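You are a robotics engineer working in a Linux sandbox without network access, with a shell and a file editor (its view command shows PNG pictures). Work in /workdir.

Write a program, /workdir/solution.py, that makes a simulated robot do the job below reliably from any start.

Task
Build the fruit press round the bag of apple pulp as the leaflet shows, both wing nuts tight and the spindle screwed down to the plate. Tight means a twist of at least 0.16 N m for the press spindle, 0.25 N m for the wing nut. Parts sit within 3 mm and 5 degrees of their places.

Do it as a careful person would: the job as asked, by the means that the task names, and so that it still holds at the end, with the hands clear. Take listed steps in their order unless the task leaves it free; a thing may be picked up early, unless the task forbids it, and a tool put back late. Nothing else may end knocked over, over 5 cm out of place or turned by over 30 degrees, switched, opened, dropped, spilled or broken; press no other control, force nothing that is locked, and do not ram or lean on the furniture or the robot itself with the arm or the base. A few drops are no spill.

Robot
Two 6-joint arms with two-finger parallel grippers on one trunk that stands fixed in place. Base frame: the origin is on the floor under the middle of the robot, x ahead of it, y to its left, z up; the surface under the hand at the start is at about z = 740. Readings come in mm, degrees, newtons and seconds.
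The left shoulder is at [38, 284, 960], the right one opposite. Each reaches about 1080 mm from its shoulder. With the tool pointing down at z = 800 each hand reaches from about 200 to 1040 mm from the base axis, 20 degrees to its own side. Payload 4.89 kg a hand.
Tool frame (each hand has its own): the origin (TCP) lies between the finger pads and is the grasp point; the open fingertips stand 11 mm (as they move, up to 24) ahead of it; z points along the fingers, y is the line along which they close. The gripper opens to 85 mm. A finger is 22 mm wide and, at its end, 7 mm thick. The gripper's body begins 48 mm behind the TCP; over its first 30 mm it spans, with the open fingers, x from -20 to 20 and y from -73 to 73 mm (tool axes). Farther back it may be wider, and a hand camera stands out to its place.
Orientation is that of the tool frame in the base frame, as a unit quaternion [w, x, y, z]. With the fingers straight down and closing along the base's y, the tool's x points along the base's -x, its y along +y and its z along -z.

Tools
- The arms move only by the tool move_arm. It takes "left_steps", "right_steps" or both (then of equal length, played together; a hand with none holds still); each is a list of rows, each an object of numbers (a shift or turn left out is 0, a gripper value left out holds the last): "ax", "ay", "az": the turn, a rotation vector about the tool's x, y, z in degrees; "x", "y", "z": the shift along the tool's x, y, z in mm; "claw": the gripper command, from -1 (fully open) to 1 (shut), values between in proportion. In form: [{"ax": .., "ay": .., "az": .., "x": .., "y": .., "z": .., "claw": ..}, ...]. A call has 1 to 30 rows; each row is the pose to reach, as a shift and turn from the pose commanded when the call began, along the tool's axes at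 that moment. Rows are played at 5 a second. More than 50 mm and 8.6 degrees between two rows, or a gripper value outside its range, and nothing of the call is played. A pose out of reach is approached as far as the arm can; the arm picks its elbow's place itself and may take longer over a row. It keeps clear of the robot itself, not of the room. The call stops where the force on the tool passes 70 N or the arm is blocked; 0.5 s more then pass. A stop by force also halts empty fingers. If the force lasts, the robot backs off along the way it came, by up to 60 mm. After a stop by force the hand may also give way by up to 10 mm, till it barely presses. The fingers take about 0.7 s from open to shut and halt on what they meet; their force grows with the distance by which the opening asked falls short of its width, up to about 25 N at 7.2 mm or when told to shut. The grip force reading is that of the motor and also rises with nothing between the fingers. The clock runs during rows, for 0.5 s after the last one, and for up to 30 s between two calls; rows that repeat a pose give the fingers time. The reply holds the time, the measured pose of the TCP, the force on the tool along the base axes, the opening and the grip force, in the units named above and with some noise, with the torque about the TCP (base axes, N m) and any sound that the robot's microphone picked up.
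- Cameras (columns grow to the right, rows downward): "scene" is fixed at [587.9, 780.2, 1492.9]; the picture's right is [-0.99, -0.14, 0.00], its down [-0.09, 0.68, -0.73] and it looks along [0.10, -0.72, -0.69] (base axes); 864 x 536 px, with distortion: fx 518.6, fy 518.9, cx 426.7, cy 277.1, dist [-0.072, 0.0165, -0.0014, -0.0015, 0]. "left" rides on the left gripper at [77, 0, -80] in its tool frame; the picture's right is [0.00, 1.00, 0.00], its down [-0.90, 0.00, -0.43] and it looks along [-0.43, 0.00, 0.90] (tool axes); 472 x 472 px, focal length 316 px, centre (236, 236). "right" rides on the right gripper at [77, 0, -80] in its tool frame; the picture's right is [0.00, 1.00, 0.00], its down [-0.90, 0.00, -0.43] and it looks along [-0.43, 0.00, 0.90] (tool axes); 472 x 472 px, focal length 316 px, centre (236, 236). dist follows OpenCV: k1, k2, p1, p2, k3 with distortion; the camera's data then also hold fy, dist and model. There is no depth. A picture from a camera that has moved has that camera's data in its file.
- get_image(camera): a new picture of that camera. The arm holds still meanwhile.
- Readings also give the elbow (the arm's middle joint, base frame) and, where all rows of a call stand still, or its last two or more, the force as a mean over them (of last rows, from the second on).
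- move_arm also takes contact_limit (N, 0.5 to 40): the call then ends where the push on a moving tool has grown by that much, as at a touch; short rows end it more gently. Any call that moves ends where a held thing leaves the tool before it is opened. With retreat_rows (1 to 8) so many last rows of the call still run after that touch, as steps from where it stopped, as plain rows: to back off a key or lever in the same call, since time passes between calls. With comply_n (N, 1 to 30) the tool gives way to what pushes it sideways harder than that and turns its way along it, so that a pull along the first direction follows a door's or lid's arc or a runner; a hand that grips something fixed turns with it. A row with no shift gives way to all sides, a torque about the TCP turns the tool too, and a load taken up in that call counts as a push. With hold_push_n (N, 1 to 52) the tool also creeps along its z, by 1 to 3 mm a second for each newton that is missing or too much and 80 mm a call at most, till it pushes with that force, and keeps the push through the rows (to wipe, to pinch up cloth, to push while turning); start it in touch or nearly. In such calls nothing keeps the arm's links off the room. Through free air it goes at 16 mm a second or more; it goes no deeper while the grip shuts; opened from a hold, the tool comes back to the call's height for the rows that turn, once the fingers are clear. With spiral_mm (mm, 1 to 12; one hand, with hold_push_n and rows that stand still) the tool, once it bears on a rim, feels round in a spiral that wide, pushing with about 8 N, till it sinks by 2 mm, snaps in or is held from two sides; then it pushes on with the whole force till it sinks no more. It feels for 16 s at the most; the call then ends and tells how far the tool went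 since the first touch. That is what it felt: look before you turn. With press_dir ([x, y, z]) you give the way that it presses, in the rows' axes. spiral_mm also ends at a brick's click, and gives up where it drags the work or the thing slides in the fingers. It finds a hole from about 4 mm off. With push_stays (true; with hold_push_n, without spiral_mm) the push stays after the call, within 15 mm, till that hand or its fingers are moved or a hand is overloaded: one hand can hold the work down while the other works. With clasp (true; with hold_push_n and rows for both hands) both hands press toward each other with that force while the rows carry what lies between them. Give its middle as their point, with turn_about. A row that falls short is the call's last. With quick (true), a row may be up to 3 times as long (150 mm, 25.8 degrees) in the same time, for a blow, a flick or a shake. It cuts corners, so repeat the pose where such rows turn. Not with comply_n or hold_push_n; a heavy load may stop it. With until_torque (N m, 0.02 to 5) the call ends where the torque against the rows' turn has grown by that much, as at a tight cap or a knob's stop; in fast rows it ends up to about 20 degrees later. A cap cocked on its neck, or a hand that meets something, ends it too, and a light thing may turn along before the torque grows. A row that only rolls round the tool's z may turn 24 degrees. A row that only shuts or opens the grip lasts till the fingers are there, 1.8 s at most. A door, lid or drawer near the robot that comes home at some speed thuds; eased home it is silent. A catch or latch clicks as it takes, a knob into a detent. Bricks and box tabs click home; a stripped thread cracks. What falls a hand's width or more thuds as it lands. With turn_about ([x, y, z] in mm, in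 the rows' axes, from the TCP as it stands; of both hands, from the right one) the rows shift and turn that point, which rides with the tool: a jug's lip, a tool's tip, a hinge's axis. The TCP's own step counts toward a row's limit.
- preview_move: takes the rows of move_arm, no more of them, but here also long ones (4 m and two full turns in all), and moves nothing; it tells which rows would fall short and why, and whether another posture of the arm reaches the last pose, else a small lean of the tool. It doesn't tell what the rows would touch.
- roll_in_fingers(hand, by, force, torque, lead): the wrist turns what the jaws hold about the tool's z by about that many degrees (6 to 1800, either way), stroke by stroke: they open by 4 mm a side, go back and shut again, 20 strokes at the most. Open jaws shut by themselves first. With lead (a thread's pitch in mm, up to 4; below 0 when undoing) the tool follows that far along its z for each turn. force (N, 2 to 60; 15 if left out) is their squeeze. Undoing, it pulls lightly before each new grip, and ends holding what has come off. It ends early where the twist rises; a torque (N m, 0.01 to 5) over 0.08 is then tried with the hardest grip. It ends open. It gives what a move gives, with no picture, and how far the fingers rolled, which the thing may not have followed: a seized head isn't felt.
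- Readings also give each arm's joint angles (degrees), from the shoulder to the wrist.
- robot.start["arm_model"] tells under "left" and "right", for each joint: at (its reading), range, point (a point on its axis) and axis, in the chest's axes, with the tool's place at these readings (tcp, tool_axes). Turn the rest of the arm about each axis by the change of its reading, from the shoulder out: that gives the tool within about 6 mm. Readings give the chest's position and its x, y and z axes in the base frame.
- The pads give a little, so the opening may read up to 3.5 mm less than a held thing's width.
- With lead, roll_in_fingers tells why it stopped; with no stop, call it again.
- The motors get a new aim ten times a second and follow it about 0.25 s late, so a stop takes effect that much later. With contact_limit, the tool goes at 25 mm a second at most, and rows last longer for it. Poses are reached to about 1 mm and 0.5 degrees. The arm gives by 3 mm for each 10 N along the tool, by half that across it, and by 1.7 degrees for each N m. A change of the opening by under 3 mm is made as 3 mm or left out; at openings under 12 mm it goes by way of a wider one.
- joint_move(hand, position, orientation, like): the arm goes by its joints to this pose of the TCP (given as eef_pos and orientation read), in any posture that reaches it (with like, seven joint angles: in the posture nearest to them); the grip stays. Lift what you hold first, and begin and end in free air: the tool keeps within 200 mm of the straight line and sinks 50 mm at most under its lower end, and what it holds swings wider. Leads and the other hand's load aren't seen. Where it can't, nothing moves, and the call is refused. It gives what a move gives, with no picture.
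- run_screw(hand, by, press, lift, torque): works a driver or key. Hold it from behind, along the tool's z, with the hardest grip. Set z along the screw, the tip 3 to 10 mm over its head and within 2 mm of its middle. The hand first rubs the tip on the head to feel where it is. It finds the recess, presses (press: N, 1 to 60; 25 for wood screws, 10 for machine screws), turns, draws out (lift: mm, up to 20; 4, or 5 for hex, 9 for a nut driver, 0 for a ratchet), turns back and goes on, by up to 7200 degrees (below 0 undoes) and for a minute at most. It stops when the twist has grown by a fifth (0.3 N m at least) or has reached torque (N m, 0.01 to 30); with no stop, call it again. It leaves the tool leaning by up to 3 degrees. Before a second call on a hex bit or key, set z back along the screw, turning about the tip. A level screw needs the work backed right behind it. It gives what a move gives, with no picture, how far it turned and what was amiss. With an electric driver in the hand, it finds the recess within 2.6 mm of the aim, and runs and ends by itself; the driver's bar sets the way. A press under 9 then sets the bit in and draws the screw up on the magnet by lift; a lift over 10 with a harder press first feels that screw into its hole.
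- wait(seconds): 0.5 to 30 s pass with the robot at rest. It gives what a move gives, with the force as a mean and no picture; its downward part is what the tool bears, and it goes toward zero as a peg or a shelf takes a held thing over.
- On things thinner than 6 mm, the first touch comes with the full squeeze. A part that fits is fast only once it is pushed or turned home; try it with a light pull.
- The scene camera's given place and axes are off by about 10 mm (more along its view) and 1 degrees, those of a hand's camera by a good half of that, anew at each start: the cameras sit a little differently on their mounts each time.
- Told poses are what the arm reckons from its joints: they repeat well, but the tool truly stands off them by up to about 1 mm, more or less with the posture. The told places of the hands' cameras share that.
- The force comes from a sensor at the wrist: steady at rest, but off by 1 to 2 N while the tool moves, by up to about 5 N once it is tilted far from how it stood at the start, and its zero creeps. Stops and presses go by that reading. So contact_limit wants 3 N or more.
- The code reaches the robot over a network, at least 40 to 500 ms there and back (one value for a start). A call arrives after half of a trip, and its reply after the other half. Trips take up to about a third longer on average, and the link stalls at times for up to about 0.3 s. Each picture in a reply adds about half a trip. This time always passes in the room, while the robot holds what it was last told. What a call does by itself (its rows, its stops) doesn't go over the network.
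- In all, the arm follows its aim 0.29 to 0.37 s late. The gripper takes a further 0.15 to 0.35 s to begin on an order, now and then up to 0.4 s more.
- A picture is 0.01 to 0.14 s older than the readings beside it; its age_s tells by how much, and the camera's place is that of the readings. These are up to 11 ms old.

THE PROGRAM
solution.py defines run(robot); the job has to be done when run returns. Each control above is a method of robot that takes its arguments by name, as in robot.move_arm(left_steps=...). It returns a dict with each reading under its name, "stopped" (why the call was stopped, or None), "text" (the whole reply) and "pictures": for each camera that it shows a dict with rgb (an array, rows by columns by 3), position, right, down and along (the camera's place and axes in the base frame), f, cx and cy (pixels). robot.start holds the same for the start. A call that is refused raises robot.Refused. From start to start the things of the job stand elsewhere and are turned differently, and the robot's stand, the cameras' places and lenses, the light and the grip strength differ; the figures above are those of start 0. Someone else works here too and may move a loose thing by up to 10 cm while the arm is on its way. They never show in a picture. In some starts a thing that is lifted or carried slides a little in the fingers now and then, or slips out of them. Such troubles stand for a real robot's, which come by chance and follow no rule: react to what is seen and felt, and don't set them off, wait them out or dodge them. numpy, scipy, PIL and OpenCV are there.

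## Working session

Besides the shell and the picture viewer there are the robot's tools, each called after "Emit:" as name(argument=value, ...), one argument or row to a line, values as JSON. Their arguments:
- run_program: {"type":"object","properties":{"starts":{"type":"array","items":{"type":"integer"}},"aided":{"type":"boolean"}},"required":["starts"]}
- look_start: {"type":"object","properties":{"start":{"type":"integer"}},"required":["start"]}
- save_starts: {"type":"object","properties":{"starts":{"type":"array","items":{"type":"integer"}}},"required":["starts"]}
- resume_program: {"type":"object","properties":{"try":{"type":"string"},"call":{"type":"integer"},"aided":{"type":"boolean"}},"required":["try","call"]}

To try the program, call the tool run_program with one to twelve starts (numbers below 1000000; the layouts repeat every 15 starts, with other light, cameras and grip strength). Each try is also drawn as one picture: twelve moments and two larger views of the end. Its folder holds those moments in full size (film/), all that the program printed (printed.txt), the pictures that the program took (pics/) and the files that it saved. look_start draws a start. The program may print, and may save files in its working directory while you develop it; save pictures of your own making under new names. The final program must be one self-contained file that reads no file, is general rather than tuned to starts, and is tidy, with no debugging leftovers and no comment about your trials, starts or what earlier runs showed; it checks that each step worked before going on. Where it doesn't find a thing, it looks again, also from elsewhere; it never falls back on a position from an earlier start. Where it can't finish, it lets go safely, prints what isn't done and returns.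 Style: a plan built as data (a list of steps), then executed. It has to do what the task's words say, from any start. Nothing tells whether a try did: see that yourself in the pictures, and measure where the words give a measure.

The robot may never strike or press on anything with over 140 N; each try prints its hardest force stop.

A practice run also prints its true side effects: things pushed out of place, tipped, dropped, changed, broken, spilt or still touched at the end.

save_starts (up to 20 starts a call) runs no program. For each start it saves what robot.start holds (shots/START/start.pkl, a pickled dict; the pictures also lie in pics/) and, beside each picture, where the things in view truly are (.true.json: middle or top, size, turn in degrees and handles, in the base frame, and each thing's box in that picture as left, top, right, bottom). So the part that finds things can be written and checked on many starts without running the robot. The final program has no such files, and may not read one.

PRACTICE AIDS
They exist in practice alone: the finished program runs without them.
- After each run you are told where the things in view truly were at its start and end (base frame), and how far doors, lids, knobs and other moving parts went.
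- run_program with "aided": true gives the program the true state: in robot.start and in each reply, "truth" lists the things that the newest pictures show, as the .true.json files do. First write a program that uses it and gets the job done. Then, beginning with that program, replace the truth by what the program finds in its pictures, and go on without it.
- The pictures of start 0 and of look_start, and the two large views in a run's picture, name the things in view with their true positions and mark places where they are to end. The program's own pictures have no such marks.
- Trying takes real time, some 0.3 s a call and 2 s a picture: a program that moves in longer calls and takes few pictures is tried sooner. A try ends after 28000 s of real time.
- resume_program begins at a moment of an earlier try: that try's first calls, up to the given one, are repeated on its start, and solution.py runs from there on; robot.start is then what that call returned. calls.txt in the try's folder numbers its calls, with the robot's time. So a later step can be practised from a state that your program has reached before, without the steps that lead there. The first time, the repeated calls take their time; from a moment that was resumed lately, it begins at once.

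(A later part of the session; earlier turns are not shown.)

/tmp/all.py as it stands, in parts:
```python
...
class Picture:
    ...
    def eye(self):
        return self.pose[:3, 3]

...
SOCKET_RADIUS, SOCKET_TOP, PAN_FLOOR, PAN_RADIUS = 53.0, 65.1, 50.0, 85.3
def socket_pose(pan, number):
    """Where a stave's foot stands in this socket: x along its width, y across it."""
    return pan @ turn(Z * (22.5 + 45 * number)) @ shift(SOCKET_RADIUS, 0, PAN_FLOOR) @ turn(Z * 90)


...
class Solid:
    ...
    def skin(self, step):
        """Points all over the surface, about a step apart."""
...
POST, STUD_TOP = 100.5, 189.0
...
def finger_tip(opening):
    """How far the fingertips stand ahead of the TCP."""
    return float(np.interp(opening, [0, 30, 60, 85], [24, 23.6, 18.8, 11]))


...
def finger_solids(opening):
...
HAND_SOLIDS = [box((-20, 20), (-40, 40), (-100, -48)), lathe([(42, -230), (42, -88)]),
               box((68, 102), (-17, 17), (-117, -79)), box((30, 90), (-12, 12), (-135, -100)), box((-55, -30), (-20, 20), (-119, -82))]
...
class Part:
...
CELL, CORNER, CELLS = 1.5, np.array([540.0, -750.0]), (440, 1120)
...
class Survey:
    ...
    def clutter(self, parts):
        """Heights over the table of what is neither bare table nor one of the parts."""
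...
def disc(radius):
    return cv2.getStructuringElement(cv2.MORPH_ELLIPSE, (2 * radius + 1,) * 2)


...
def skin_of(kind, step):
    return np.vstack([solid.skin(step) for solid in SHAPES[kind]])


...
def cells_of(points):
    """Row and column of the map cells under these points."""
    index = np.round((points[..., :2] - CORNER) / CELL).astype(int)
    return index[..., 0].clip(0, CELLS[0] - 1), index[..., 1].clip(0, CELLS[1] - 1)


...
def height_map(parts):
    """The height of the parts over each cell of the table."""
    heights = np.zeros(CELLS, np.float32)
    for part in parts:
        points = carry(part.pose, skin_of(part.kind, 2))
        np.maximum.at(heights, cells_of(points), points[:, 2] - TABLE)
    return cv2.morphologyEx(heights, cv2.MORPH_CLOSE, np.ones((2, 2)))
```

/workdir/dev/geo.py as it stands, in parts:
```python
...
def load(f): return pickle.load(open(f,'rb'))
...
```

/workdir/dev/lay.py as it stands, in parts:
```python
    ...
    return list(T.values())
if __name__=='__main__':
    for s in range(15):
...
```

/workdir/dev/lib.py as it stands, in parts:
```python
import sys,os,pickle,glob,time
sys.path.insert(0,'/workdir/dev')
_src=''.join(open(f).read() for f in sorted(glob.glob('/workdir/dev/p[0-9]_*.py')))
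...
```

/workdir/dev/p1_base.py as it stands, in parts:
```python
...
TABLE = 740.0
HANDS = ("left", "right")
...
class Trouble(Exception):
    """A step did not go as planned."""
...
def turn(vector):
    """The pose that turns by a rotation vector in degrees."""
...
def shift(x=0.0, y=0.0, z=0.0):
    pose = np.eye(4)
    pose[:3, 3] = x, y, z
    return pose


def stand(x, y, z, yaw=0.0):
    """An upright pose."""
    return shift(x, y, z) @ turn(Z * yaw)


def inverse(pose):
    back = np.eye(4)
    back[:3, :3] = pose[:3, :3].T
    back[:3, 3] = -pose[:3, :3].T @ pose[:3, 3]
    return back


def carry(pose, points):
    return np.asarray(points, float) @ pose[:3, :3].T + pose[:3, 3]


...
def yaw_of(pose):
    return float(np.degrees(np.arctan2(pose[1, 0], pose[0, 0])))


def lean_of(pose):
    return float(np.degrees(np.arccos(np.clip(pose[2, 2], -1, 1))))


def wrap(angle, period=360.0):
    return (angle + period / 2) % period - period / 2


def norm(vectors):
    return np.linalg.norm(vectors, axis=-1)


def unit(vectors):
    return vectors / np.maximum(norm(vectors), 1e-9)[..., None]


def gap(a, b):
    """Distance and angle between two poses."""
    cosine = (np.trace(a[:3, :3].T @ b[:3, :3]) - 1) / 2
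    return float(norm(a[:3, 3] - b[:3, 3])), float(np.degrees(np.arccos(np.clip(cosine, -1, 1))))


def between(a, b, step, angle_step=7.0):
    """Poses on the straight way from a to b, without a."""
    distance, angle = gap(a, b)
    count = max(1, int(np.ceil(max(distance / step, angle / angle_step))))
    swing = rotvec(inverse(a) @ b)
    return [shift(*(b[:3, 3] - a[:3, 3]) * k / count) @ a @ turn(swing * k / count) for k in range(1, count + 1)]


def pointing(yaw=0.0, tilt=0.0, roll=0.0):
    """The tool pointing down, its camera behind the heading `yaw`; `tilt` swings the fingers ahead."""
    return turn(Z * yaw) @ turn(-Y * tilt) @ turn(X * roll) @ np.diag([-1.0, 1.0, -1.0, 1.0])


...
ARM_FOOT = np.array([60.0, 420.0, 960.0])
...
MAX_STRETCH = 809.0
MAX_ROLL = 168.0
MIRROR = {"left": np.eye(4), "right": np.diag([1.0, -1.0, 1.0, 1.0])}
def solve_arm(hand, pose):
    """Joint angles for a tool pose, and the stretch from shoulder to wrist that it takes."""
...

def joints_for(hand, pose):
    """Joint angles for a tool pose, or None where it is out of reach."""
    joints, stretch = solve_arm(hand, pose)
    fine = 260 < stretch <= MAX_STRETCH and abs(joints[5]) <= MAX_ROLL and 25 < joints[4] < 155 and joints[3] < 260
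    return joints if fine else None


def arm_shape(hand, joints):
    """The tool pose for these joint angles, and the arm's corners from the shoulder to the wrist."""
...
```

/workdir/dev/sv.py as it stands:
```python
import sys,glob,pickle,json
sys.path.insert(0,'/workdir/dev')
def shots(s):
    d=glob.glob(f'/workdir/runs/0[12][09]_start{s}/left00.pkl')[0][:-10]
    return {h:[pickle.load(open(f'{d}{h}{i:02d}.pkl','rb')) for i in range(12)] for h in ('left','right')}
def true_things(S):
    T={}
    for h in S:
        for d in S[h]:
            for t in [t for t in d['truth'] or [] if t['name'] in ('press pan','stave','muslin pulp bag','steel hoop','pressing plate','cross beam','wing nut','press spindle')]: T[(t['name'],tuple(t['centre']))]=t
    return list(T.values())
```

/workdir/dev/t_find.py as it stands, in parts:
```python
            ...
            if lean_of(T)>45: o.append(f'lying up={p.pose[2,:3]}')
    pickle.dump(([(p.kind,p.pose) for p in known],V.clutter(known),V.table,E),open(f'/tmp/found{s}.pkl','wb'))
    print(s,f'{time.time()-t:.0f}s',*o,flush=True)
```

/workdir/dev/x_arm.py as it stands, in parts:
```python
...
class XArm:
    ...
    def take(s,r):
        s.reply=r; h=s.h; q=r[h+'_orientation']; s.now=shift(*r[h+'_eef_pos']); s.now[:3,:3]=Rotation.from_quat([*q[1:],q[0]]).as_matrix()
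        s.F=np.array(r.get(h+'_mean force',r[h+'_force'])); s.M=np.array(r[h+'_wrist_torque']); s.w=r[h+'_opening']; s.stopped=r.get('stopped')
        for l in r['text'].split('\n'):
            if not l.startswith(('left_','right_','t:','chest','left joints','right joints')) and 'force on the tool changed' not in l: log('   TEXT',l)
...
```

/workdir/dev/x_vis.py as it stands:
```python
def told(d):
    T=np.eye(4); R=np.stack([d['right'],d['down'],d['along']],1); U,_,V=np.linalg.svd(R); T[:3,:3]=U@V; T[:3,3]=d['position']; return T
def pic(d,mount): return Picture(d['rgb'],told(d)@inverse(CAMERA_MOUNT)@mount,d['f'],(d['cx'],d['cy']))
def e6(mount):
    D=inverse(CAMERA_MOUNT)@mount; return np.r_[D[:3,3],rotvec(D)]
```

```bash
cd /workdir/dev; export OMP_NUM_THREADS=1
cat > p5_plan.py <<'E'


# ---------------------------------------------------------------- grasps

@dataclass(eq=False)
class Grasp:
    pose: np.ndarray    # the TCP in the part's frame
    width: float        # of the part between the pads
    opening: float      # of the fingers as they come and go
    cost: float
    fits: bool          # exact enough to put the part into its seat


def grasp_family(bases, lowest, depth, width, opening, tilts, cost=0.0, fits=90):
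    """Grasps down the z axis of each base that close along its y, the fingertips reaching down to `lowest`.

    They tilt about a point `depth` behind the tips; those tilted by no more than `fits` may seat the part.
    """
    grasps = []
    for base, yaw, tilt in itertools.product(bases, (0, 180), sorted({sign * tilt for tilt in tilts for sign in (1, -1)})):
        pivot = lowest + depth * np.cos(np.radians(tilt)) + 8 * np.sin(np.radians(abs(tilt)))
        pose = base @ shift(z=pivot) @ pointing(yaw, tilt) @ shift(z=depth - finger_tip(width))
        grasps.append(Grasp(pose, width, opening, cost + abs(abs(tilt) - tilts[0]) / 25, abs(tilt) <= fits))
    return grasps


def spins(step, span=360):
    return [turn(Z * angle) for angle in range(0, span, step)]


@dataclass
class Handling:
    grasps: list
    twins: list         # turns that leave the part fit for its seat
    over: float = 0     # height over the seat where it is clear of the press
    entry: float = 0    # height over the seat just before it begins to enter
    lift: float = 10    # how far it has to rise to come free of where it rests


UPRIGHT, END_FOR_END = np.eye(4), shift(z=92) @ turn(X * 180)
STAVE_FACES = [end @ spin @ shift(z=71) @ turn(X * 90) @ turn(Z * 90) for end in (UPRIGHT, END_FOR_END) for spin in spins(180)]
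HANDLING = {
    "pan": Handling(grasp_family([socket_pose(UPRIGHT, k) for k in range(8)], 3.5, 6, 16, 24, (0, 15)), [UPRIGHT], lift=0),
    "bag": Handling(grasp_family([UPRIGHT], 33, 15, 57, 76, (0, 12, 24, 36)), spins(180), 35, 20, 20),
    "stave": Handling(grasp_family([UPRIGHT, END_FOR_END], 70.5, 8, 10, 24, (0, 15, 30, 45), fits=30)
                      + grasp_family(STAVE_FACES, -3, 5, 30, 44, (45, 30, 60, 75), 1, fits=0),
                      spins(180) + [END_FOR_END @ spin for spin in spins(180)], 96, 21),
    "hoop": Handling(grasp_family([spin @ shift(y=53.5) for spin in spins(20)], 4.4, 6, 20, 40, (0, 12, 24, 36)), spins(15), 28, 19),
    "plate": Handling(grasp_family(spins(20, 180), 22.4, 10, 30, 44, (0, 12, 24, 36)), spins(15), 42, 34),
    "beam": Handling(grasp_family([UPRIGHT], 4.3, 8, 36, 52, (0, 12, 24, 36)), spins(180), 36, 29),
    "nut": Handling(grasp_family([UPRIGHT], 3.2, 5, 16.5, 36, (0, 12, 24, 36, 48), fits=0)
                    + grasp_family([turn(Z * 90)], 8, 6, 39, 54, (0, 12, 24, 36, 48), 0.5, fits=-1), spins(15), 16, 6),
    "spindle": Handling(grasp_family([UPRIGHT], 78.3, 10, 20, 40, (0, 12, 24))
                        + grasp_family([turn(Z * angle) for angle in range(60, 121, 10)], 41.5, 16, 12, 28, (60, 66), 1.5), spins(10), 14, 7, 45),
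}
BACK_OFF = 45.0


# ---------------------------------------------------------------- room and routes

@functools.lru_cache(maxsize=None)
def gripper_points(opening):
    return np.vstack([solid.skin(5) for solid in finger_solids(opening)] + [solid.skin(8) for solid in HAND_SOLIDS])


def tool_points(opening, kind=None, held=None):
    """Points on the gripper, and on the part that it holds, in the tool frame."""
    points = gripper_points(round(opening))
    return points if kind is None else np.vstack([points, carry(held, skin_of(kind, 5))])


class Room:
    """The space over the table that is free."""

    def __init__(self, heights):
        self.heights = heights
        self.close = TABLE + 1.5 + cv2.dilate(heights, disc(2))
        self.ample = TABLE + 14 + cv2.dilate(heights, np.ones((27, 27)))
        self.wrist = TABLE + 66 + cv2.dilate(heights, np.ones((75, 75)))

    def admits(self, hand, tool, points, ample=False):
        """Whether the tool with these points on it, and the wrist behind it, touch nothing."""
        points = carry(tool, points)
        if (points[:, 2] < (self.ample if ample else self.close)[cells_of(points)]).any():
            return False
        elbow, *wrist = arm_shape(hand, solve_arm(hand, tool)[0])[1]
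        links = np.vstack([wrist, np.linspace(wrist[0], elbow, 5)[1:3]])
        return bool((links[:, 2] > self.wrist[cells_of(links)]).all())

    def covers(self, part):
        """Whether something lies over the part."""
        points = carry(part.pose, skin_of(part.kind, 5))
        return bool((TABLE + self.heights[cells_of(points)] > points[:, 2].max() + 3).any())


def foot_of(hand):
    return carry(MIRROR[hand], ARM_FOOT)


def at_ease(hand, *poses):
    """Whether the arm reaches these poses with something to spare."""
    return all(joints_for(hand, pose, spare=5) is not None for pose in poses)


def climb(hand, pose, points, floor):
    """Poses up from here till the points clear the floor, drawn in toward the shoulder where the arm is too short."""
    rise = max(floor - carry(pose, points)[:, 2].min(), 0)
    inward, count = unit((foot_of(hand) - pose[:3, 3]) * [1, 1, 0]), int(np.ceil(rise / 24))
    poses = [pose]
    for _ in range(count):
        pose = shift(z=rise / count) @ pose
        while solve_arm(hand, pose)[1] > MAX_STRETCH - 1.5:
            pose = shift(*inward * 1.5) @ pose
        poses.append(pose)
    return poses


def climb_is_free(room, hand, poses, points):
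    return all(room.admits(hand, pose, points) for pose in poses if norm(pose[:2, 3] - poses[0][:2, 3]) > 1)


def sweep(hand, start, goal, step):
    """Poses on the way by the joints from one pose to another, without the first."""
    first, last = solve_arm(hand, start)[0], solve_arm(hand, goal)[0]
    distance, angle = gap(start, goal)
    count = int(max(distance / 6, angle, abs(last - first).max())) + 2
    fine = [start] + [arm_shape(hand, joints)[0] for joints in np.linspace(first, last, count)[1:-1]] + [goal]
    poses = [start]
    for pose, following in zip(fine[1:], fine[2:]):
        distance, angle = gap(poses[-1], following)
        if distance > step or angle > 8:
            poses.append(pose)
    return poses[1:] + [goal]


def route(room, hand, start, goal, points, step):
    """A free way between two tool poses: up, across and down."""
    for floor in TABLE + np.array([120, 165, 210, 255, 305]):
        up, down = climb(hand, start, points, floor), climb(hand, goal, points, floor)
        across = sweep(hand, up[-1], down[-1], step)
        if (climb_is_free(room, hand, up, points) and climb_is_free(room, hand, down, points)
                and all(joints_for(hand, pose) is not None and room.admits(hand, pose, points, True) for pose in across)):
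            return up[1:] + up[-1:] * (len(up) > 1) + across + down[::-1]
    raise Trouble("there is no free way for the arm")


# ---------------------------------------------------------------- planning what carries what

@dataclass(eq=False)
class Seat:
    """A part's place in the pan's frame."""
    name: str
    kind: str
    pose: np.ndarray


@dataclass
class Leg:
    """One hand takes a part and puts it somewhere: into a seat, or on the table if there is none."""
    part: Part
    hand: str
    grasp: Grasp
    goal: np.ndarray
    seat: Seat = None


@dataclass
class Scene:
    """What is known to be on the table."""
    pan: Part = None
    seated: dict = field(default_factory=dict)
    loose: list = field(default_factory=list)
    clutter: np.ndarray = field(default_factory=lambda: np.zeros(CELLS, np.float32))
    table: np.ndarray = None

    @property
    def press(self):
        return [self.pan, *self.seated.values()] if self.pan else []

    @property
    def parts(self):
        return self.press + self.loose

    def room(self, *without):
        return Room(np.maximum(self.clutter, height_map([part for part in self.parts if part not in without])))

    def move_press(self, pose):
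        change = pose @ inverse(self.pan.pose)
        for part in self.press:
            part.pose = change @ part.pose


def can_come_and_go(room, hand, tool, grasp):
    """Whether the open fingers can slide along the tool's axis to this pose and shut there."""
    return (room.admits(hand, tool, tool_points(grasp.width))
            and all(room.admits(hand, tool @ shift(z=-back), tool_points(grasp.opening)) for back in np.linspace(0, BACK_OFF, 4)))


def drawn_out(room, part, tool):
    """Where the tool takes a part first: straight up, or back along its fingers from under something."""
    return tool @ shift(z=-BACK_OFF) if room.covers(part) else shift(z=HANDLING[part.kind].lift) @ tool


def can_take(room, hand, part, grasp):
    tool = part.pose @ grasp.pose
    if tool[2, 2] > -0.35 or not at_ease(hand, tool, tool @ shift(z=-BACK_OFF)) or not can_come_and_go(room, hand, tool, grasp):
        return False
    free, points = drawn_out(room, part, tool), tool_points(grasp.width, part.kind, inverse(grasp.pose))
    return at_ease(hand, free) and climb_is_free(room, hand, climb(hand, free, points, TABLE + 120), points)


def reaches_goal(hand, goal, grasp, over):
    tool = goal @ grasp.pose
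    return tool[2, 2] < -0.35 and at_ease(hand, shift(z=over) @ tool, tool, tool @ shift(z=-BACK_OFF))


def can_put(room, hand, kind, goal, grasp, over):
    if not reaches_goal(hand, goal, grasp, over) or not can_come_and_go(room, hand, goal @ grasp.pose, grasp):
        return False
    points = tool_points(grasp.width, kind, inverse(grasp.pose))
    return climb_is_free(room, hand, climb(hand, shift(z=over) @ goal @ grasp.pose, points, TABLE + 210), points)


def ways_to_take(room, part):
    grasps = sorted(HANDLING[part.kind].grasps, key=lambda grasp: grasp.cost)
    return [(hand, grasp) for grasp in grasps for hand in HANDS if can_take(room, hand, part, grasp)]


def way_to_seat(room, hand, grasp, seat, pan):
    """The best of the poses in which this grasp can put a part into the seat, or None."""
    handling = HANDLING[seat.kind]
    goals = [pan @ seat.pose @ twin for twin in handling.twins if grasp.fits]
    goals = [goal for goal in goals if reaches_goal(hand, goal, grasp, handling.over)]

    def awkwardness(goal):
        joints, stretch = solve_arm(hand, goal @ grasp.pose)
        wanted = -STROKE_END * ROLL_SENSE[hand] if seat.kind in THREADS and lean_of(grasp.pose) > 179 else 0
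        return abs(joints[5] - wanted) + abs(joints[4] - 90) + 2 * max(stretch - 780, 0)

    return next((goal for goal in sorted(goals, key=awkwardness) if can_put(room, hand, seat.kind, goal, grasp, handling.over)), None)


def free_spots(scene, room, part, keep_out):
    """Upright poses for a part on bare table, the handiest first."""
    radius = norm(skin_of(part.kind, 5)[:, :2]).max()
    bare = np.uint8((room.heights == 0) & (scene.table > 0) & ~keep_out)
    clearance = cv2.distanceTransform(np.pad(bare, 1), cv2.DIST_L2, 5)[1:-1, 1:-1] * CELL
    places = np.stack(np.meshgrid(np.arange(630, 930, 15.0), np.arange(-500, 620, 15.0)), -1).reshape(-1, 2)
    spare = clearance[cells_of(places)] - min(radius, 65)
    cost = norm(places - scene.pan.pose[:2, 3]) + 0.3 * norm(places - part.pose[:2, 3]) - 5 * np.minimum(spare, 65)
    for place in places[spare > 18][np.argsort(cost[spare > 18])][:400]:
        for yaw in range(0, 360, 30):
            pose = stand(*place, TABLE, yaw)
            if clearance[cells_of(carry(pose, skin_of(part.kind, 8)))].min() > 18:
                yield pose


def way_to_table(scene, room, part, takes, seat=None, keep_out=np.False_):
    """A leg that sets the part down where a hand can take it on to the seat, if one is given."""
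    handling = HANDLING[part.kind]
    plain = [(hand, grasp) for grasp in handling.grasps for hand in HANDS if grasp.fits and grasp.cost == 0]
    onward = [(hand, grasp) for hand, grasp in plain if seat is None or way_to_seat(room, hand, grasp, seat, scene.pan.pose) is not None]
    ends = [UPRIGHT, END_FOR_END] if part.kind == "stave" else [UPRIGHT]
    for count in (6, 40):
        for spot in free_spots(scene, room, part, keep_out) if takes and onward else ():
            if all(norm(foot_of(hand)[:2] - spot[:2, 3]) > 890 for hand in {hand for hand, _ in onward}):
                continue
            ways = ((hand, grasp, spot @ end) for hand, grasp in takes[:count] for end in ends if can_put(room, hand, part.kind, spot @ end, grasp, SET_DOWN))
            way = next(ways, None)
            if way and any(can_take(room, hand, Part(part.kind, spot), grasp) for hand, grasp in onward):
                return Leg(part, *way)
    return None


def next_leg(scene, seat):
    """The next leg on the cheapest way of a loose part into the seat."""
    options = []
    for part in (part for part in scene.loose if part.kind == seat.kind):
        room = scene.room(part)
        takes = ways_to_take(room, part)
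        cost = 8 * room.covers(part) + norm(part.pose[:2, 3] - scene.pan.pose[:2, 3]) / 600
        direct = ((hand, grasp, way_to_seat(room, hand, grasp, seat, scene.pan.pose)) for hand, grasp in takes)
        way = next((way for way in direct if way[2] is not None), None)
        options.append((cost + (way[1].cost if way else 4), part, room, takes, way))
    for _, part, room, takes, way in sorted(options, key=lambda option: option[0]):
        leg = Leg(part, *way, seat) if way else None if part.kind == "spindle" else way_to_table(scene, room, part, takes, seat)
        if leg:
            return leg
    raise Trouble(f"no {seat.kind} is to be had")


def pan_is_handy(scene, pan, seats, spindle_takes, spare):
    """Whether, with the pan at this pose, an upright hand gets over every seat and the spindle can be brought."""
    staves = [part.pose[:3, 3] for part in scene.loose if part.kind == "stave"] or [pan[:3, 3]]
    stave_hand = min(HANDS, key=lambda hand: norm(foot_of(hand) - np.mean(staves, 0)))
    for seat in seats:
        handling = HANDLING[seat.kind]
        over = shift(z=handling.over) @ pan @ seat.pose @ next(grasp.pose for grasp in handling.grasps if grasp.cost == 0)
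        hands = {"stave": [stave_hand], "nut": HANDS, "spindle": HANDS}.get(seat.kind)
        if hands and all(solve_arm(hand, over)[1] > MAX_STRETCH - spare for hand in hands):
            return False
        if seat.kind == "spindle" and spindle_takes and not any(
                solve_arm(hand, shift(z=handling.over) @ goal @ grasp.pose)[1] < MAX_STRETCH - spare and reaches_goal(hand, goal, grasp, handling.over)
                for hand, grasp in spindle_takes for goal in [pan @ seat.pose @ twin for twin in handling.twins[::2]]):
            return False
    return True


def swept_by_pan(start, goal):
    """The cells that the pan's feet may cross on a straight way, and those that its upper parts cross."""
    feet, whole = np.zeros((2, *CELLS), np.uint8)
    for pose in [start] + between(start, goal, 8, 4):
        row, column = cells_of(pose[:3, 3])
        cv2.circle(feet, (int(column), int(row)), int((PAN_RADIUS + 5) / CELL), 1, -1)
        whole[cells_of(carry(pose, skin_of("pan", 5)))] = 1
    return feet > 0, cv2.dilate(whole, disc(7)) > 0


def plan_pull(scene, seats):
    """The nearest handy pose for the pan, the loose parts in its way, and the cells to keep free; None if it is handy now."""
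    start = scene.pan.pose
    spindles = [part for part in scene.loose if part.kind == "spindle"]
    takes = ways_to_take(Room(scene.clutter), spindles[0]) if spindles else []
    takes = [take for hand in HANDS for take in [take for take in takes if take[0] == hand][::-3][:6]]
    if pan_is_handy(scene, start, seats, takes, 6):
        return None
    moves = np.array(list(itertools.product(range(-240, 61, 10), range(-240, 241, 10), range(-60, 61, 10))))
    costs = norm(moves[:, :2]) + 1.3 * abs(moves[:, 2])
    inland = cv2.distanceTransform(scene.table, cv2.DIST_L2, 5) * CELL
    beside = ~swept_by_pan(start, start)[0]
    best, best_cost = None, np.inf
    for cost, (dx, dy, spin) in sorted(zip(costs, moves.tolist())):
        if cost >= best_cost:
            break
        goal = shift(dx, dy) @ start @ turn(Z * spin)
        if inland[cells_of(goal[:3, 3])] < PAN_RADIUS + 10 or not pan_is_handy(scene, goal, seats, takes, 10):
            continue
        feet, whole = swept_by_pan(start, goal)
        if (scene.clutter[feet & beside] > 0).any() or (scene.clutter[whole & beside] > 35).any():
            continue
        skins = [(part, carry(part.pose, skin_of(part.kind, 5))) for part in scene.loose]
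        blockers = [part for part, points in skins if (feet[cells_of(points)] | whole[cells_of(points)] & (points[:, 2] > TABLE + 35)).any()]
        if cost + 50 * len(blockers) < best_cost and all(part.kind != "spindle" for part in blockers):
            best, best_cost = (goal, blockers, feet | whole), cost + 50 * len(blockers)
    if best is None:
        raise Trouble("there is no place within reach for the pan")
    return best


def way_to_pull(scene, goal):
    """A hand and a grasp on a socket that can pull the pan to this pose."""
    start, room, others = scene.pan.pose, scene.room(), scene.room(scene.pan)
    ahead = unit(goal[:3, 3] - start[:3, 3])
    ways = sorted(itertools.product(HANDS, HANDLING["pan"].grasps), key=lambda way: way[1].cost - (start[:3, :3] @ way[1].pose[:3, 3]) @ ahead / 50)
    for hand, grasp in ways:
        tool, tools = start @ grasp.pose, [pose @ grasp.pose for pose in between(start, goal, 12, 6)]
        if (at_ease(hand, tool, tool @ shift(z=-BACK_OFF), *tools) and can_come_and_go(room, hand, tool, grasp)
                and all(others.admits(hand, pose, tool_points(grasp.opening)) for pose in tools)):
            return hand, grasp
    raise Trouble("no hand can take hold of the pan")


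SET_DOWN = 20.0
STROKE_END = 90.0
ROLL_SENSE = {"left": 1, "right": -1}
THREADS = {"nut": 1, "spindle": 2}
SEATS = ([Seat("the bag in the pan", "bag", shift(z=PAN_FLOOR))]
         + [Seat(f"stave {k + 1} in its socket", "stave", socket_pose(UPRIGHT, k)) for k in range(8)]
         + [Seat("the hoop on the staves", "hoop", shift(z=129)), Seat("the plate on the bag", "plate", shift(z=116)),
            Seat("the beam on the posts", "beam", shift(z=165))]
         + [Seat(f"wing nut {k + 1} on its post", "nut", shift(side * POST, 0, STUD_TOP - 1)) for k, side in enumerate((-1, 1))]
         + [Seat("the spindle in the beam", "spindle", shift(z=185))])
E
python - <<'E'
s=open('/workdir/dev/p1_base.py').read()
s=s.replace('''def joints_for(hand, pose):
    """Joint angles for a tool pose, or None where it is out of reach."""
    joints, stretch = solve_arm(hand, pose)
    fine = 260 < stretch <= MAX_STRETCH and abs(joints[5]) <= MAX_ROLL and 25 < joints[4] < 155 and joints[3] < 260
''','''def joints_for(hand, pose, spare=0.0):
    """Joint angles for a tool pose, or None where it is out of reach or has less than `spare` mm or degrees left."""
    joints, stretch = solve_arm(hand, pose)
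    fine = 260 < stretch <= MAX_STRETCH - spare and abs(joints[5]) <= MAX_ROLL - spare and abs(joints[4] - 90) < 65 - spare and joints[3] < 260 - spare
''')
open('/workdir/dev/p1_base.py','w').write(s)
E
cat > t_plan.py <<'E'
import sys; sys.path.insert(0,'/workdir/dev')
from lib import *
cv2.setNumThreads(1)
def scene_of(s):
    K,C,T,E=pickle.load(open(f'/tmp/found{s}.pkl','rb')); P=[Part(*k) for k in K]
    for p in P:
        if p.kind=='stave' and lean_of(p.pose)<5 and abs(p.pose[2,3]-TABLE)<3: p.pose[2,3]=TABLE
    return Scene(P[0],{},P[1:],C,T)
def tilt(T): return round(180-lean_of(T))
def do(sc,leg,at,o):
    room=sc.room(leg.part); g=leg.grasp; tool=leg.part.pose@g.pose; h=leg.hand
    n=len(route(sc.room(),h,at[h],tool@shift(z=-BACK_OFF),tool_points(g.opening),45))
    over=HANDLING[leg.part.kind].over if leg.seat else SET_DOWN
    n+=len(route(room,h,drawn_out(room,leg.part,tool),shift(z=over)@leg.goal@g.pose,tool_points(g.width,leg.part.kind,inverse(g.pose)),40))
    at[h]=leg.goal@g.pose@shift(z=-BACK_OFF); a,b=tilt(tool),tilt(leg.goal@g.pose)
    o.append(f"{leg.part.kind[:3]}{h[0].upper()}{a or ''}{'/%d'%b if a!=b else ''}"+('' if leg.seat else '>(%d,%d)'%tuple(leg.goal[:2,3])))
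    leg.part.pose=leg.goal
    if leg.seat: sc.loose.remove(leg.part); sc.seated[leg.seat]=leg.part
if __name__=='__main__':
  for s in map(int,sys.argv[1:]):
    sc=scene_of(s); o=[]; t=time.time(); at={h:MIRROR[h]@shift(520,560,1080)@pointing(0)@MIRROR[h] for h in HANDS}
    try:
        for _ in range(8):
            pull=plan_pull(sc,SEATS)
            if not pull: break
            goal,bl,keep=pull
            if bl:
                room=sc.room(bl[0]); leg=way_to_table(sc,room,bl[0],ways_to_take(room,bl[0]),None,keep); do(sc,leg,at,o); continue
            h,g=way_to_pull(sc,goal); o.append(f'PULL{h[0]}{tilt(g.pose)} {(goal-sc.pan.pose)[:2,3]} {wrap(yaw_of(goal)-yaw_of(sc.pan.pose)):.0f}'); sc.move_press(goal)
        o.append(f'[{time.time()-t:.0f}s]')
        for seat in SEATS:
            for _ in range(4):
                if seat in sc.seated: break
                do(sc,next_leg(sc,seat),at,o)
    except Exception as e:
        import traceback; o.append('FAIL '+repr(e)+traceback.format_exc().split('\n')[-5])
    print(s,f'{time.time()-t:.0f}s',*o,flush=True)
E
(timeout 500 python t_plan.py 0 1 2 3 4 5 6 7 > /tmp/o1 2>&1 & timeout 500 python t_plan.py 8 9 10 11 12 13 14 > /tmp/o2 2>&1; wait); cat /tmp/o1 /tmp/o2
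```

```text
0 9s PULLl0 [-60. -10.] 0 [3s] bagR12 staL staL staL staL staL staL staL staL hooL plaR24 beaR FAIL Trouble('no nut is to be had')          ~~~~~~~~^^^^^^^^^
1 5s PULLl0 [-80.   0.] 0 [0s] bagL12 staL staL staL staL staL staL15 staL30 staL30/60>(855,220) staL hooL plaR12 beaL nutR>(690,-80) nutL FAIL Trouble('no nut is to be had')          ~~~~~~~~^^^^^^^^^
2 3s PULLl0 [-80.  40.] 0 [0s] bagL12 staL staL staL staL staL staL15 FAIL Trouble('no stave is to be had')          ~~~~~~~~^^^^^^^^^
3 6s [0s] bagL12 staL staL staL staL staL staL staL staL45>(915,220) staL hooL plaR24 FAIL Trouble('no beam is to be had')          ~~~~~~~~^^^^^^^^^
4 7s nutR>(690,-125) PULLl0 [-80.  50.] 0 [3s] bagR12 staL staL staL staL staL staL staL FAIL Trouble('no stave is to be had')          ~~~~~~~~^^^^^^^^^
5 3s PULLl0 [-40.  20.] 0 [0s] bagR12 staL staL staL staL staL staL staL FAIL Trouble('no stave is to be had')          ~~~~~~~~^^^^^^^^^
6 5s [0s] bagR12 staL staL staL staL staL staL staR15 staL45>(855,70) staL hooL plaL24 beaR nutR FAIL Trouble('no nut is to be had')          ~~~~~~~~^^^^^^^^^
7 12s staL>(675,-5) PULLl0 [-70.  90.] -30 [12s] FAIL Trouble('no bag is to be had')          ~~~~~~~~^^^^^^^^^
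8 14s staR>(720,-215) PULLl0 [-90.  10.] -10 [8s] bagR12 staR staL staR staL staL staL staL staL45>(870,100) staL hooL plaR beaR nutR FAIL Trouble('no nut is to be had')          ~~~~~~~~^^^^^^^^^
9 7s staL44/45>(675,130) PULLl0 [-70.  10.] 0 [3s] bagL12 staL staL staL staL staL staL15 staL staL45>(675,310) staL hooL plaL12 beaL12 FAIL Trouble('no nut is to be had')          ~~~~~~~~^^^^^^^^^
10 2s PULLl0 [-80. -10.] -30 [1s] FAIL Trouble('no bag is to be had')          ~~~~~~~~^^^^^^^^^
11 6s [0s] bagR12 staL staL staL staL staL staL staL staL hooL24 plaR24 beaL nutR nutR12>(690,-20) nutL spiR60
12 6s PULLl0 [-90.  20.] 40 [1s] bagL12 staL staL staL staL staL staL staL staL hooL plaL12 beaL nutL FAIL Trouble('no nut is to be had')          ~~~~~~~~^^^^^^^^^
13 8s staL>(675,-155) PULLl0 [-70.  30.] 0 [2s] bagR12 staL staL staL staL staL staL staL staL45>(885,115) staL hooL plaR beaR nutR>(690,-155) nutL nutR spiR
14 6s PULLl0 [-80.  10.] 0 [0s] bagL12 staL staL staL staL staL staL staL staL hooL plaR36 beaL nutR>(690,25) nutL nutR>(690,25) nutL spiR24
```

```bash
cd /workdir/dev; export OMP_NUM_THREADS=1; cat > /tmp/dbg.py <<'E'
import sys; sys.path.insert(0,'/workdir/dev')
from t_plan import *
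for s in map(int,sys.argv[1:]):
    sc=scene_of(s); o=[]; at={h:MIRROR[h]@shift(520,560,1080)@pointing(0)@MIRROR[h] for h in HANDS}
    for _ in range(8):
        pull=plan_pull(sc,SEATS)
        if not pull: break
        goal,bl,keep=pull
        if bl:
            room=sc.room(bl[0]); leg=way_to_table(sc,room,bl[0],ways_to_take(room,bl[0]),None,keep); do(sc,leg,at,o); continue
        sc.move_press(goal)
    try:
        for seat in SEATS:
            for _ in range(4):
                if seat in sc.seated: break
                do(sc,next_leg(sc,seat),at,o)
    except Trouble:
        for part in [p for p in sc.loose if p.kind==seat.kind]:
            room=sc.room(part); takes=ways_to_take(room,part); H=HANDLING[part.kind]
            plain=[(h,g) for g in H.grasps for h in HANDS if g.fits and g.cost==0]
            onward=[h for h,g in plain if way_to_seat(room,h,g,seat,sc.pan.pose) is not None]
            reach=[(h,tilt(part.pose@g.pose)) for g in H.grasps for h in HANDS if (part.pose@g.pose)[2,2]<-.35 and at_ease(h,part.pose@g.pose,part.pose@g.pose@shift(z=-45))]
            print(s,seat.name,mid(part.kind,part.pose),round(yaw_of(part.pose)),'takes',[(h[0],tilt(part.pose@g.pose)) for h,g in takes][:8],'reach',len(reach),'onward',len(onward),'spots',len(list(itertools.islice(free_spots(sc,room,part,np.False_),500))),'cov',room.covers(part))
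E
(python /tmp/dbg.py 0 1 2 3 4 5 > /tmp/o1 2>&1 & python /tmp/dbg.py 6 7 8 9 10 12 > /tmp/o2 2>&1; wait); cat /tmp/o1 /tmp/o2
```

```text
0 wing nut 1 on its post [ 920.25 -218.16  740.  ] 107 takes [('r', 0), ('r', 0), ('r', 12), ('r', 12), ('r', 24), ('r', 24)] reach 19 onward 0 spots 500 cov False
0 wing nut 1 on its post [942.61  -4.71 740.  ] 121 takes [('l', 24), ('l', 24), ('l', 36), ('l', 36), ('l', 48), ('l', 48)] reach 13 onward 0 spots 500 cov False
1 wing nut 2 on its post [ 731.78 -390.54  740.  ] 4 takes [('r', 0), ('r', 12), ('r', 12), ('r', 0), ('r', 0), ('r', 24), ('r', 24), ('r', 12)] reach 26 onward 0 spots 500 cov False
2 stave 7 in its socket [882.32 455.84 745.53] 64 takes [] reach 12 onward 4 spots 500 cov True
2 stave 7 in its socket [810.32 459.04 750.37] 66 takes [] reach 14 onward 4 spots 500 cov False
3 the beam on the posts [ 818.81 -382.63  740.  ] 84 takes [('r', 0), ('r', 0), ('r', 12), ('r', 12), ('r', 12), ('r', 12), ('r', 24), ('r', 24)] reach 14 onward 2 spots 500 cov False
4 stave 8 in its socket [653.53 243.87 743.99] 120 takes [] reach 27 onward 4 spots 500 cov False
5 stave 8 in its socket [992.82  37.4  786.  ] 80 takes [] reach 8 onward 8 spots 500 cov False
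6 wing nut 2 on its post [1056.   -371.63  740.  ] 174 takes [] reach 3 onward 4 spots 500 cov False
7 the bag in the pan [ 827.27 -189.77  745.22] 8 takes [('r', 0), ('r', 12), ('r', 12), ('r', 24), ('l', 36), ('r', 36), ('l', 36)] reach 7 onward 0 spots 500 cov False
8 wing nut 2 on its post [1042.91 -424.55  740.  ] 171 takes [] reach 3 onward 4 spots 500 cov False
9 wing nut 1 on its post [644.04 -34.66 740.  ] 23 takes [('l', 0), ('r', 0), ('l', 0), ('l', 12), ('r', 12), ('l', 12), ('r', 12), ('l', 12)] reach 58 onward 0 spots 500 cov False
9 wing nut 1 on its post [ 880.42 -192.27  740.  ] 90 takes [('r', 0), ('r', 0), ('r', 12), ('r', 12), ('r', 12), ('r', 12), ('r', 0), ('r', 24)] reach 21 onward 0 spots 500 cov False
10 the bag in the pan [908.59 -71.77 746.04] 8 takes [('r', 12), ('r', 24), ('r', 36)] reach 7 onward 0 spots 500 cov False
12 wing nut 2 on its post [1028.5  -163.58  740.  ] 26 takes [('r', 24)] reach 5 onward 0 spots 500 cov False
```

```bash
cd /workdir/dev; export OMP_NUM_THREADS=1; python - <<'E'
s=open('p5_plan.py').read()
def rep(a,b,n=1):
    global s
    assert s.count(a)>=1,a
    s=s.replace(a,b)
rep('''STAVE_FACES = [end @ spin @ shift(z=71) @ turn(X * 90) @ turn(Z * 90) for end in (UPRIGHT, END_FOR_END) for spin in spins(180)]
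''','''STAVE_FACES = [spin @ shift(z=height) @ turn(X * 90) @ turn(Z * 90) for height in (46, 70, 22) for spin in spins(180)]
''')
rep('''                    + grasp_family([turn(Z * 90)], 8, 6,''','''                    + grasp_family([turn(Z * 20), turn(Z * -20)], 3.2, 5, 16.5, 36, (12, 24, 36, 48), 1, fits=-1)
                    + grasp_family([turn(Z * 90)], 8, 6,''')
rep('''def can_come_and_go(room, hand, tool, grasp):
    """Whether the open fingers can slide along the tool's axis to this pose and shut there."""
    return (room.admits(hand, tool, tool_points(grasp.width))
            and all(room.admits(hand, tool @ shift(z=-back), tool_points(grasp.opening)) for back in np.linspace(0, BACK_OFF, 4)))
''','''def levelled(part):
    """The pose to take a part at: the fingers meet a stave that lies askew as if it lay flat."""
    pose = part.pose
    if part.kind != "stave" or abs(pose[2, 1]) < 0.8:
        return pose
    middle, along = carry(pose, 46 * Z) - 15 * abs(pose[2, 0]) * Z, pose[:3, 2]
    if abs(along[2]) < 0.05 and middle[2] < TABLE + 8:
        middle[2], along = TABLE + 5, unit(along * [1, 1, 0])
    across = unit(np.cross(Z, along)) * np.sign(pose[2, 1])
    level = shift(*middle)
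    level[:3, :3] = np.stack([across, np.cross(along, across), along], 1)
    return level @ shift(z=-46)


def backed_off(tool, letting_go=False):
    """The pose from which the fingers slide in, or to which they slide out."""
    return tool @ shift(z=-28 if letting_go and tool[2, 2] < -0.8 else -45)


def can_come_and_go(room, hand, tool, back, grasp):
    """Whether the open fingers can slide between these poses, and shut at the first."""
    return (room.admits(hand, tool, tool_points(grasp.width))
            and all(room.admits(hand, pose, tool_points(grasp.opening)) for pose in [tool] + between(tool, back, 16)))
''')
rep("BACK_OFF = 45.0\n","")
rep("return tool @ shift(z=-BACK_OFF) if room.covers","return backed_off(tool) if room.covers")
rep('''    tool = part.pose @ grasp.pose
    if tool[2, 2] > -0.35 or not at_ease(hand, tool, tool @ shift(z=-BACK_OFF)) or not can_come_and_go(room, hand, tool, grasp):''','''    tool = levelled(part) @ grasp.pose
    if tool[2, 2] > -0.35 or not at_ease(hand, tool, backed_off(tool)) or not can_come_and_go(room, hand, tool, backed_off(tool), grasp):''')
rep("at_ease(hand, shift(z=over) @ tool, tool, tool @ shift(z=-BACK_OFF))","at_ease(hand, shift(z=over) @ tool, tool, backed_off(tool, True))")
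rep('''    if not reaches_goal(hand, goal, grasp, over) or not can_come_and_go(room, hand, goal @ grasp.pose, grasp):
        return False
''','''    tool = goal @ grasp.pose
    if not reaches_goal(hand, goal, grasp, over) or not can_come_and_go(room, hand, tool, backed_off(tool, True), grasp):
        return False
''')
rep("climb(hand, shift(z=over) @ goal @ grasp.pose, points, TABLE + 210)","climb(hand, shift(z=over) @ tool, points, TABLE + 210)")
rep("at_ease(hand, tool, tool @ shift(z=-BACK_OFF), *tools) and can_come_and_go(room, hand, tool, grasp)","at_ease(hand, tool, backed_off(tool), *tools) and can_come_and_go(room, hand, tool, backed_off(tool), grasp)")
rep("if grasp.fits and grasp.cost == 0]","if grasp.fits and grasp.cost < 0.5]")
rep("min(radius, 65)","min(radius, 30)")
rep("over = shift(z=handling.over) @ pan @ seat.pose @ next(","over = shift(z=max(handling.over, 28)) @ pan @ seat.pose @ next(")
open('p5_plan.py','w').write(s)
s=open('t_plan.py').read()
rep("tool=leg.part.pose@g.pose","tool=levelled(leg.part)@g.pose"); rep("tool@shift(z=-BACK_OFF)","backed_off(tool)"); rep("leg.goal@g.pose@shift(z=-BACK_OFF)","backed_off(leg.goal@g.pose,True)")
rep("import traceback; o.append('FAIL '+repr(e)+traceback.format_exc().split('\\n')[-5])","import traceback; o.append('FAIL '+repr(e)+('' if isinstance(e,Trouble) else traceback.format_exc()))")
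rep("staL","staL") if False else None
rep("print(s,f'{time.time()-t:.0f}s',*o,flush=True)","print(s,f'{time.time()-t:.0f}s',' '.join(o).replace('staL ','s '),flush=True)")
open('t_plan.py','w').write(s)
E
(timeout 500 python t_plan.py 0 1 2 3 4 5 6 7 > /tmp/o1 2>&1 & timeout 500 python t_plan.py 8 9 10 11 12 13 14 > /tmp/o2 2>&1; wait); cat /tmp/o1 /tmp/o2
```

```text
0 9s PULLl15 [-60. -20.] 0 [3s] bagR12 s s s s s s s s hooL plaR24 beaR nutR nutL24>(870,70) nutL spiR
1 7s PULLl0 [-80. -10.] 0 [0s] bagL12 s s s s s staL15 staL15 staL30/60>(855,205) s hooL plaR12 beaL nutR>(690,-80) nutL nutR spiR60
2 9s PULLl0 [-80.  50.] 0 [0s] bagL12 s s s s s staL15 staL30/60>(855,355) s staL45>(855,355) s hooL24 plaR24 beaR12>(855,40) beaL nutL nutL spiR60
3 7s PULLl0 [-10.   0.] 0 [0s] bagL12 s s s s s s s staL45>(915,205) s hooL plaR24 beaR24 nutL nutR>(690,-50) nutL spiR60
4 11s nutR>(690,-125) PULLl0 [-80.  50.] 0 [3s] bagR12 s s s s s s s staL45>(915,250) s hooL plaR12 beaR24 nutL nutL spiR24
5 4s PULLl0 [-40.  20.] 0 [0s] bagR12 s s s s s s s FAIL Trouble('no stave is to be had')
6 6s [0s] bagR12 s s s s s s staR15 staL45>(855,70) s hooL plaL24 beaR nutR nutR24>(840,-140) nutR spiR
7 23s staL>(675,-5) PULLl0 [-70.  90.] -30 [14s] bagR12>(825,-20) bagL12 s s s s s s s staL15>(705,40) s hooL plaR24 beaL24 nutL nutR12>(705,40) nutL spiR24
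8 15s staR>(720,-215) PULLl0 [-90.  10.] -10 [8s] bagR12 staR s staR s s s s staL45>(870,100) s hooL plaR beaR nutR nutR24>(825,-185) nutR spiR
9 11s staL45>(690,130) PULLl0 [-70.  30.] 0 [4s] bagL12 s s s s s staL15 s staL45>(690,145) s hooL plaL12 beaL12 nutL nutR>(690,145) nutL spiR60
10 9s PULLl0 [-80. -10.] -30 [2s] bagR12>(720,-140) bagL12 s s s s s s s staL30/60>(915,325) s hooL plaL beaR24 nutL nutR12>(750,-35) nutL spiR24
11 7s [0s] bagR12 s s s s s s s s hooL24 plaR24 beaL nutR nutR12>(690,-20) nutL spiR60
12 9s PULLl0 [-110.   10.] 30 [1s] bagL12 s s s s s s s s hooL plaR12 beaL nutL nutR24>(690,-20) nutL spiR24
13 11s staL>(675,-155) PULLl0 [-70.  30.] 0 [2s] bagR12 s s s s s s s staL30>(885,115) s hooL plaR beaR nutR>(690,-155) nutL nutR spiR
14 10s PULLl0 [-80.  10.] 0 [0s] bagL12 s s s s s s s s hooL plaR36 beaL nutR>(690,25) nutL nutR>(690,25) nutL spiR24
```

```bash
cd /workdir/dev; export OMP_NUM_THREADS=1; cat > /tmp/dbg2.py <<'E'
import sys; sys.path.insert(0,'/workdir/dev')
from t_plan import *
sc=scene_of(5); part=max([p for p in sc.loose if p.kind=='stave'],key=lambda p:p.pose[0,3])
for stage in (0,1):
    room=sc.room(part)
    for g in HANDLING['stave'].grasps:
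        for h in HANDS:
            tool=part.pose@g.pose
            if tool[2,2]<-.35 and at_ease(h,tool,backed_off(tool)):
                pts=carry(tool,tool_points(g.opening)); bad=pts[pts[:,2]<room.close[cells_of(pts)]]
                print(stage,h,tilt(tool),g.width,tool[:3,3],can_take(room,h,part,g),len(bad),bad.mean(0) if len(bad) else '')
    sc.move_press(shift(-40,20)@sc.pan.pose)
E
python /tmp/dbg2.py
```

```text
0 left 30 30 [977.33  40.16 802.11] False 0 
0 left 45 30 [973.77  40.79 799.15] False 34 [847.08  63.56 788.  ]
0 left 60 30 [971.71  41.16 795.3 ] False 303 [842.5   64.24 772.95]
0 left 30 30 [977.33  40.16 826.11] False 0 
0 left 45 30 [973.77  40.79 823.15] True 0 
0 left 60 30 [971.71  41.16 819.3 ] False 101 [846.32  63.15 782.35]
0 right 60 30 [971.71  41.16 819.3 ] False 101 [846.32  63.15 782.35]
0 right 60 30 [971.71  41.16 819.3 ] False 0 
0 left 30 30 [977.33  40.16 778.11] False 0 
0 left 45 30 [973.77  40.79 775.15] False 171 [846.65  63.3  778.21]
0 left 60 30 [971.71  41.16 771.3 ] False 753 [867.28  54.55 771.76]
1 left 30 30 [977.33  40.16 802.11] False 0 
1 left 45 30 [973.77  40.79 799.15] False 42 [850.9   64.32 790.52]
1 left 60 30 [971.71  41.16 795.3 ] False 303 [842.5   64.24 772.95]
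1 left 30 30 [977.33  40.16 826.11] False 0 
1 left 45 30 [973.77  40.79 823.15] False 0 
1 left 60 30 [971.71  41.16 819.3 ] False 114 [848.81  63.29 784.11]
1 right 60 30 [971.71  41.16 819.3 ] False 114 [848.81  63.29 784.11]
1 right 60 30 [971.71  41.16 819.3 ] False 0 
1 left 30 30 [977.33  40.16 778.11] False 0 
1 left 45 30 [973.77  40.79 775.15] False 170 [846.25  63.54 778.07]
1 left 60 30 [971.71  41.16 771.3 ] False 463 [845.3   63.66 760.89]
```

```bash
cd /workdir/dev; export OMP_NUM_THREADS=1; cat >> /tmp/dbg2.py <<'E'
print()
sc=scene_of(5); part=max([p for p in sc.loose if p.kind=='stave'],key=lambda p:p.pose[0,3]); sc.move_press(shift(-40,20)@sc.pan.pose); room=sc.room(part); h='left'
for g in grasp_family(STAVE_FACES, -3, 5, 30, 44, (45, 30,37), 1, fits=0):
    tool=part.pose@g.pose
    if tool[2,2]<-.35 and at_ease(h,tool,backed_off(tool)) and tool[2,3]>790:
        free=drawn_out(room,part,tool); pts=tool_points(g.width,'stave',inverse(g.pose)); cl=climb(h,free,pts,TABLE+120)
        print(tilt(tool),tool[2,3],solve_arm(h,free),[room.admits(h,p,tool_points(44)) for p in [tool]+between(tool,backed_off(tool),16)],[room.admits(h,p,pts) for p in cl],cl[-1][:3,3],arm_shape(h,solve_arm(h,tool)[0])[1][1:].round().tolist())
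E
python /tmp/dbg2.py | sed -n '/^$/,$p'
```

```text
45 799.1521861300698 (array([ 15.74,  70.33,  49.23, 164.41,  93.98,   3.99]), np.float64(742.8939829755227)) [False, False, False, False] [False, False, False, False, True, True] [973.77  40.79 919.15] [[772.0, 212.0, 900.0], [737.0, 90.0, 900.0], [805.0, 71.0, 970.0]]
53 797.1937594306281 (array([ 15.9 ,  71.84,  52.18, 176.88,  94.63,   3.5 ]), np.float64(733.8962644320167)) [False, False, False, False] [False, False, False, False, False, False] [972.47  41.03 917.19] [[759.0, 214.0, 863.0], [724.0, 91.0, 863.0], [782.0, 75.0, 943.0]]
60 795.3 (array([ 16.03,  74.23,  52.73, 186.83,  95.14,   2.98]), np.float64(732.1498768261299)) [False, False, False, False] [False, False, False, False, False, False] [971.71  41.16 915.3 ] [[752.0, 214.0, 830.0], [717.0, 92.0, 830.0], [765.0, 78.0, 916.0]]
45 823.1521861300698 (array([ 15.74,  68.28,  49.64, 162.78,  93.98,   3.99]), np.float64(741.6566985767178)) [False, False, False, False] [False, False, False, True, True, True] [973.77  40.79 943.15] [[772.0, 212.0, 924.0], [737.0, 90.0, 924.0], [805.0, 71.0, 994.0]]
53 821.1937594306281 (array([ 15.9 ,  69.61,  52.96, 175.42,  94.63,   3.5 ]), np.float64(731.4433813696706)) [False, False, False, False] [False, False, False, False, False, True] [972.47  41.03 941.19] [[759.0, 214.0, 887.0], [724.0, 91.0, 887.0], [782.0, 75.0, 967.0]]
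60 819.3 (array([ 16.03,  71.84,  53.85, 185.55,  95.14,   2.98]), np.float64(728.5948976243081)) [False, False, False, True] [False, False, False, False, False, False] [971.71  41.16 939.3 ] [[752.0, 214.0, 854.0], [717.0, 92.0, 854.0], [765.0, 78.0, 940.0]]
```

```bash
cd /workdir/dev; export OMP_NUM_THREADS=1; sed -i 's/(45, 30,37)/(60,52,67)/' /tmp/dbg2.py; python /tmp/dbg2.py | sed -n '/^$/,$p'; python - <<'E'
import sys; sys.path.insert(0,'/workdir/dev')
from t_plan import *
sc=scene_of(5); print(sc.pan.pose[:2,3],yaw_of(sc.pan.pose))
E
```

```text
23 803.1213902742154 (array([ 15.22,  76.65,  22.33, 121.9 ,  92.  ,   4.72]), np.float64(801.5656792537478)) [False, True, True, True] [True, True, True, True, True, True] [972.51  42.65 923.12] [[831.0, 203.0, 987.0], [797.0, 81.0, 987.0], [886.0, 56.0, 1026.0]]
30 802.1080725103906 (array([ 15.39,  72.11,  35.51, 137.52,  92.64,   4.58]), np.float64(778.1432405251812)) [False, False, False, True] [False, False, True, True, True, True] [977.33  40.16 922.11] [[808.0, 207.0, 962.0], [775.0, 84.0, 962.0], [858.0, 61.0, 1012.0]]
38 800.657000017085 (array([ 15.58,  70.27,  44.39, 152.53,  93.37,   4.32]), np.float64(756.5579360846693)) [False, False, False, False] [False, False, False, True, True, True] [975.26  40.53 920.66] [[787.0, 210.0, 930.0], [753.0, 88.0, 930.0], [829.0, 67.0, 991.0]]
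23 827.1213902742154 (array([ 15.22,  75.46,  21.24, 119.62,  92.  ,   4.72]), np.float64(803.0297555064512)) [True, True, True, True] [True, True, True, True, True, True] [968.35  44.37 947.12] [[831.0, 203.0, 1011.0], [797.0, 81.0, 1011.0], [886.0, 56.0, 1050.0]]
30 826.1080725103906 (array([ 15.39,  70.51,  35.17, 135.58,  92.64,   4.58]), np.float64(778.878372750899)) [False, True, True, True] [True, True, True, True, True, True] [977.33  40.16 946.11] [[808.0, 207.0, 986.0], [775.0, 84.0, 986.0], [858.0, 61.0, 1036.0]]
38 824.657000017085 (array([ 15.58,  68.4 ,  44.49, 150.76,  93.37,   4.32]), np.float64(756.3029907171392)) [False, False, False, False] [False, False, True, True, True, True] [975.26  40.53 944.66] [[787.0, 210.0, 954.0], [753.0, 88.0, 954.0], [829.0, 67.0, 1015.0]]
[825.48  39.24] -87.2164974573683
```

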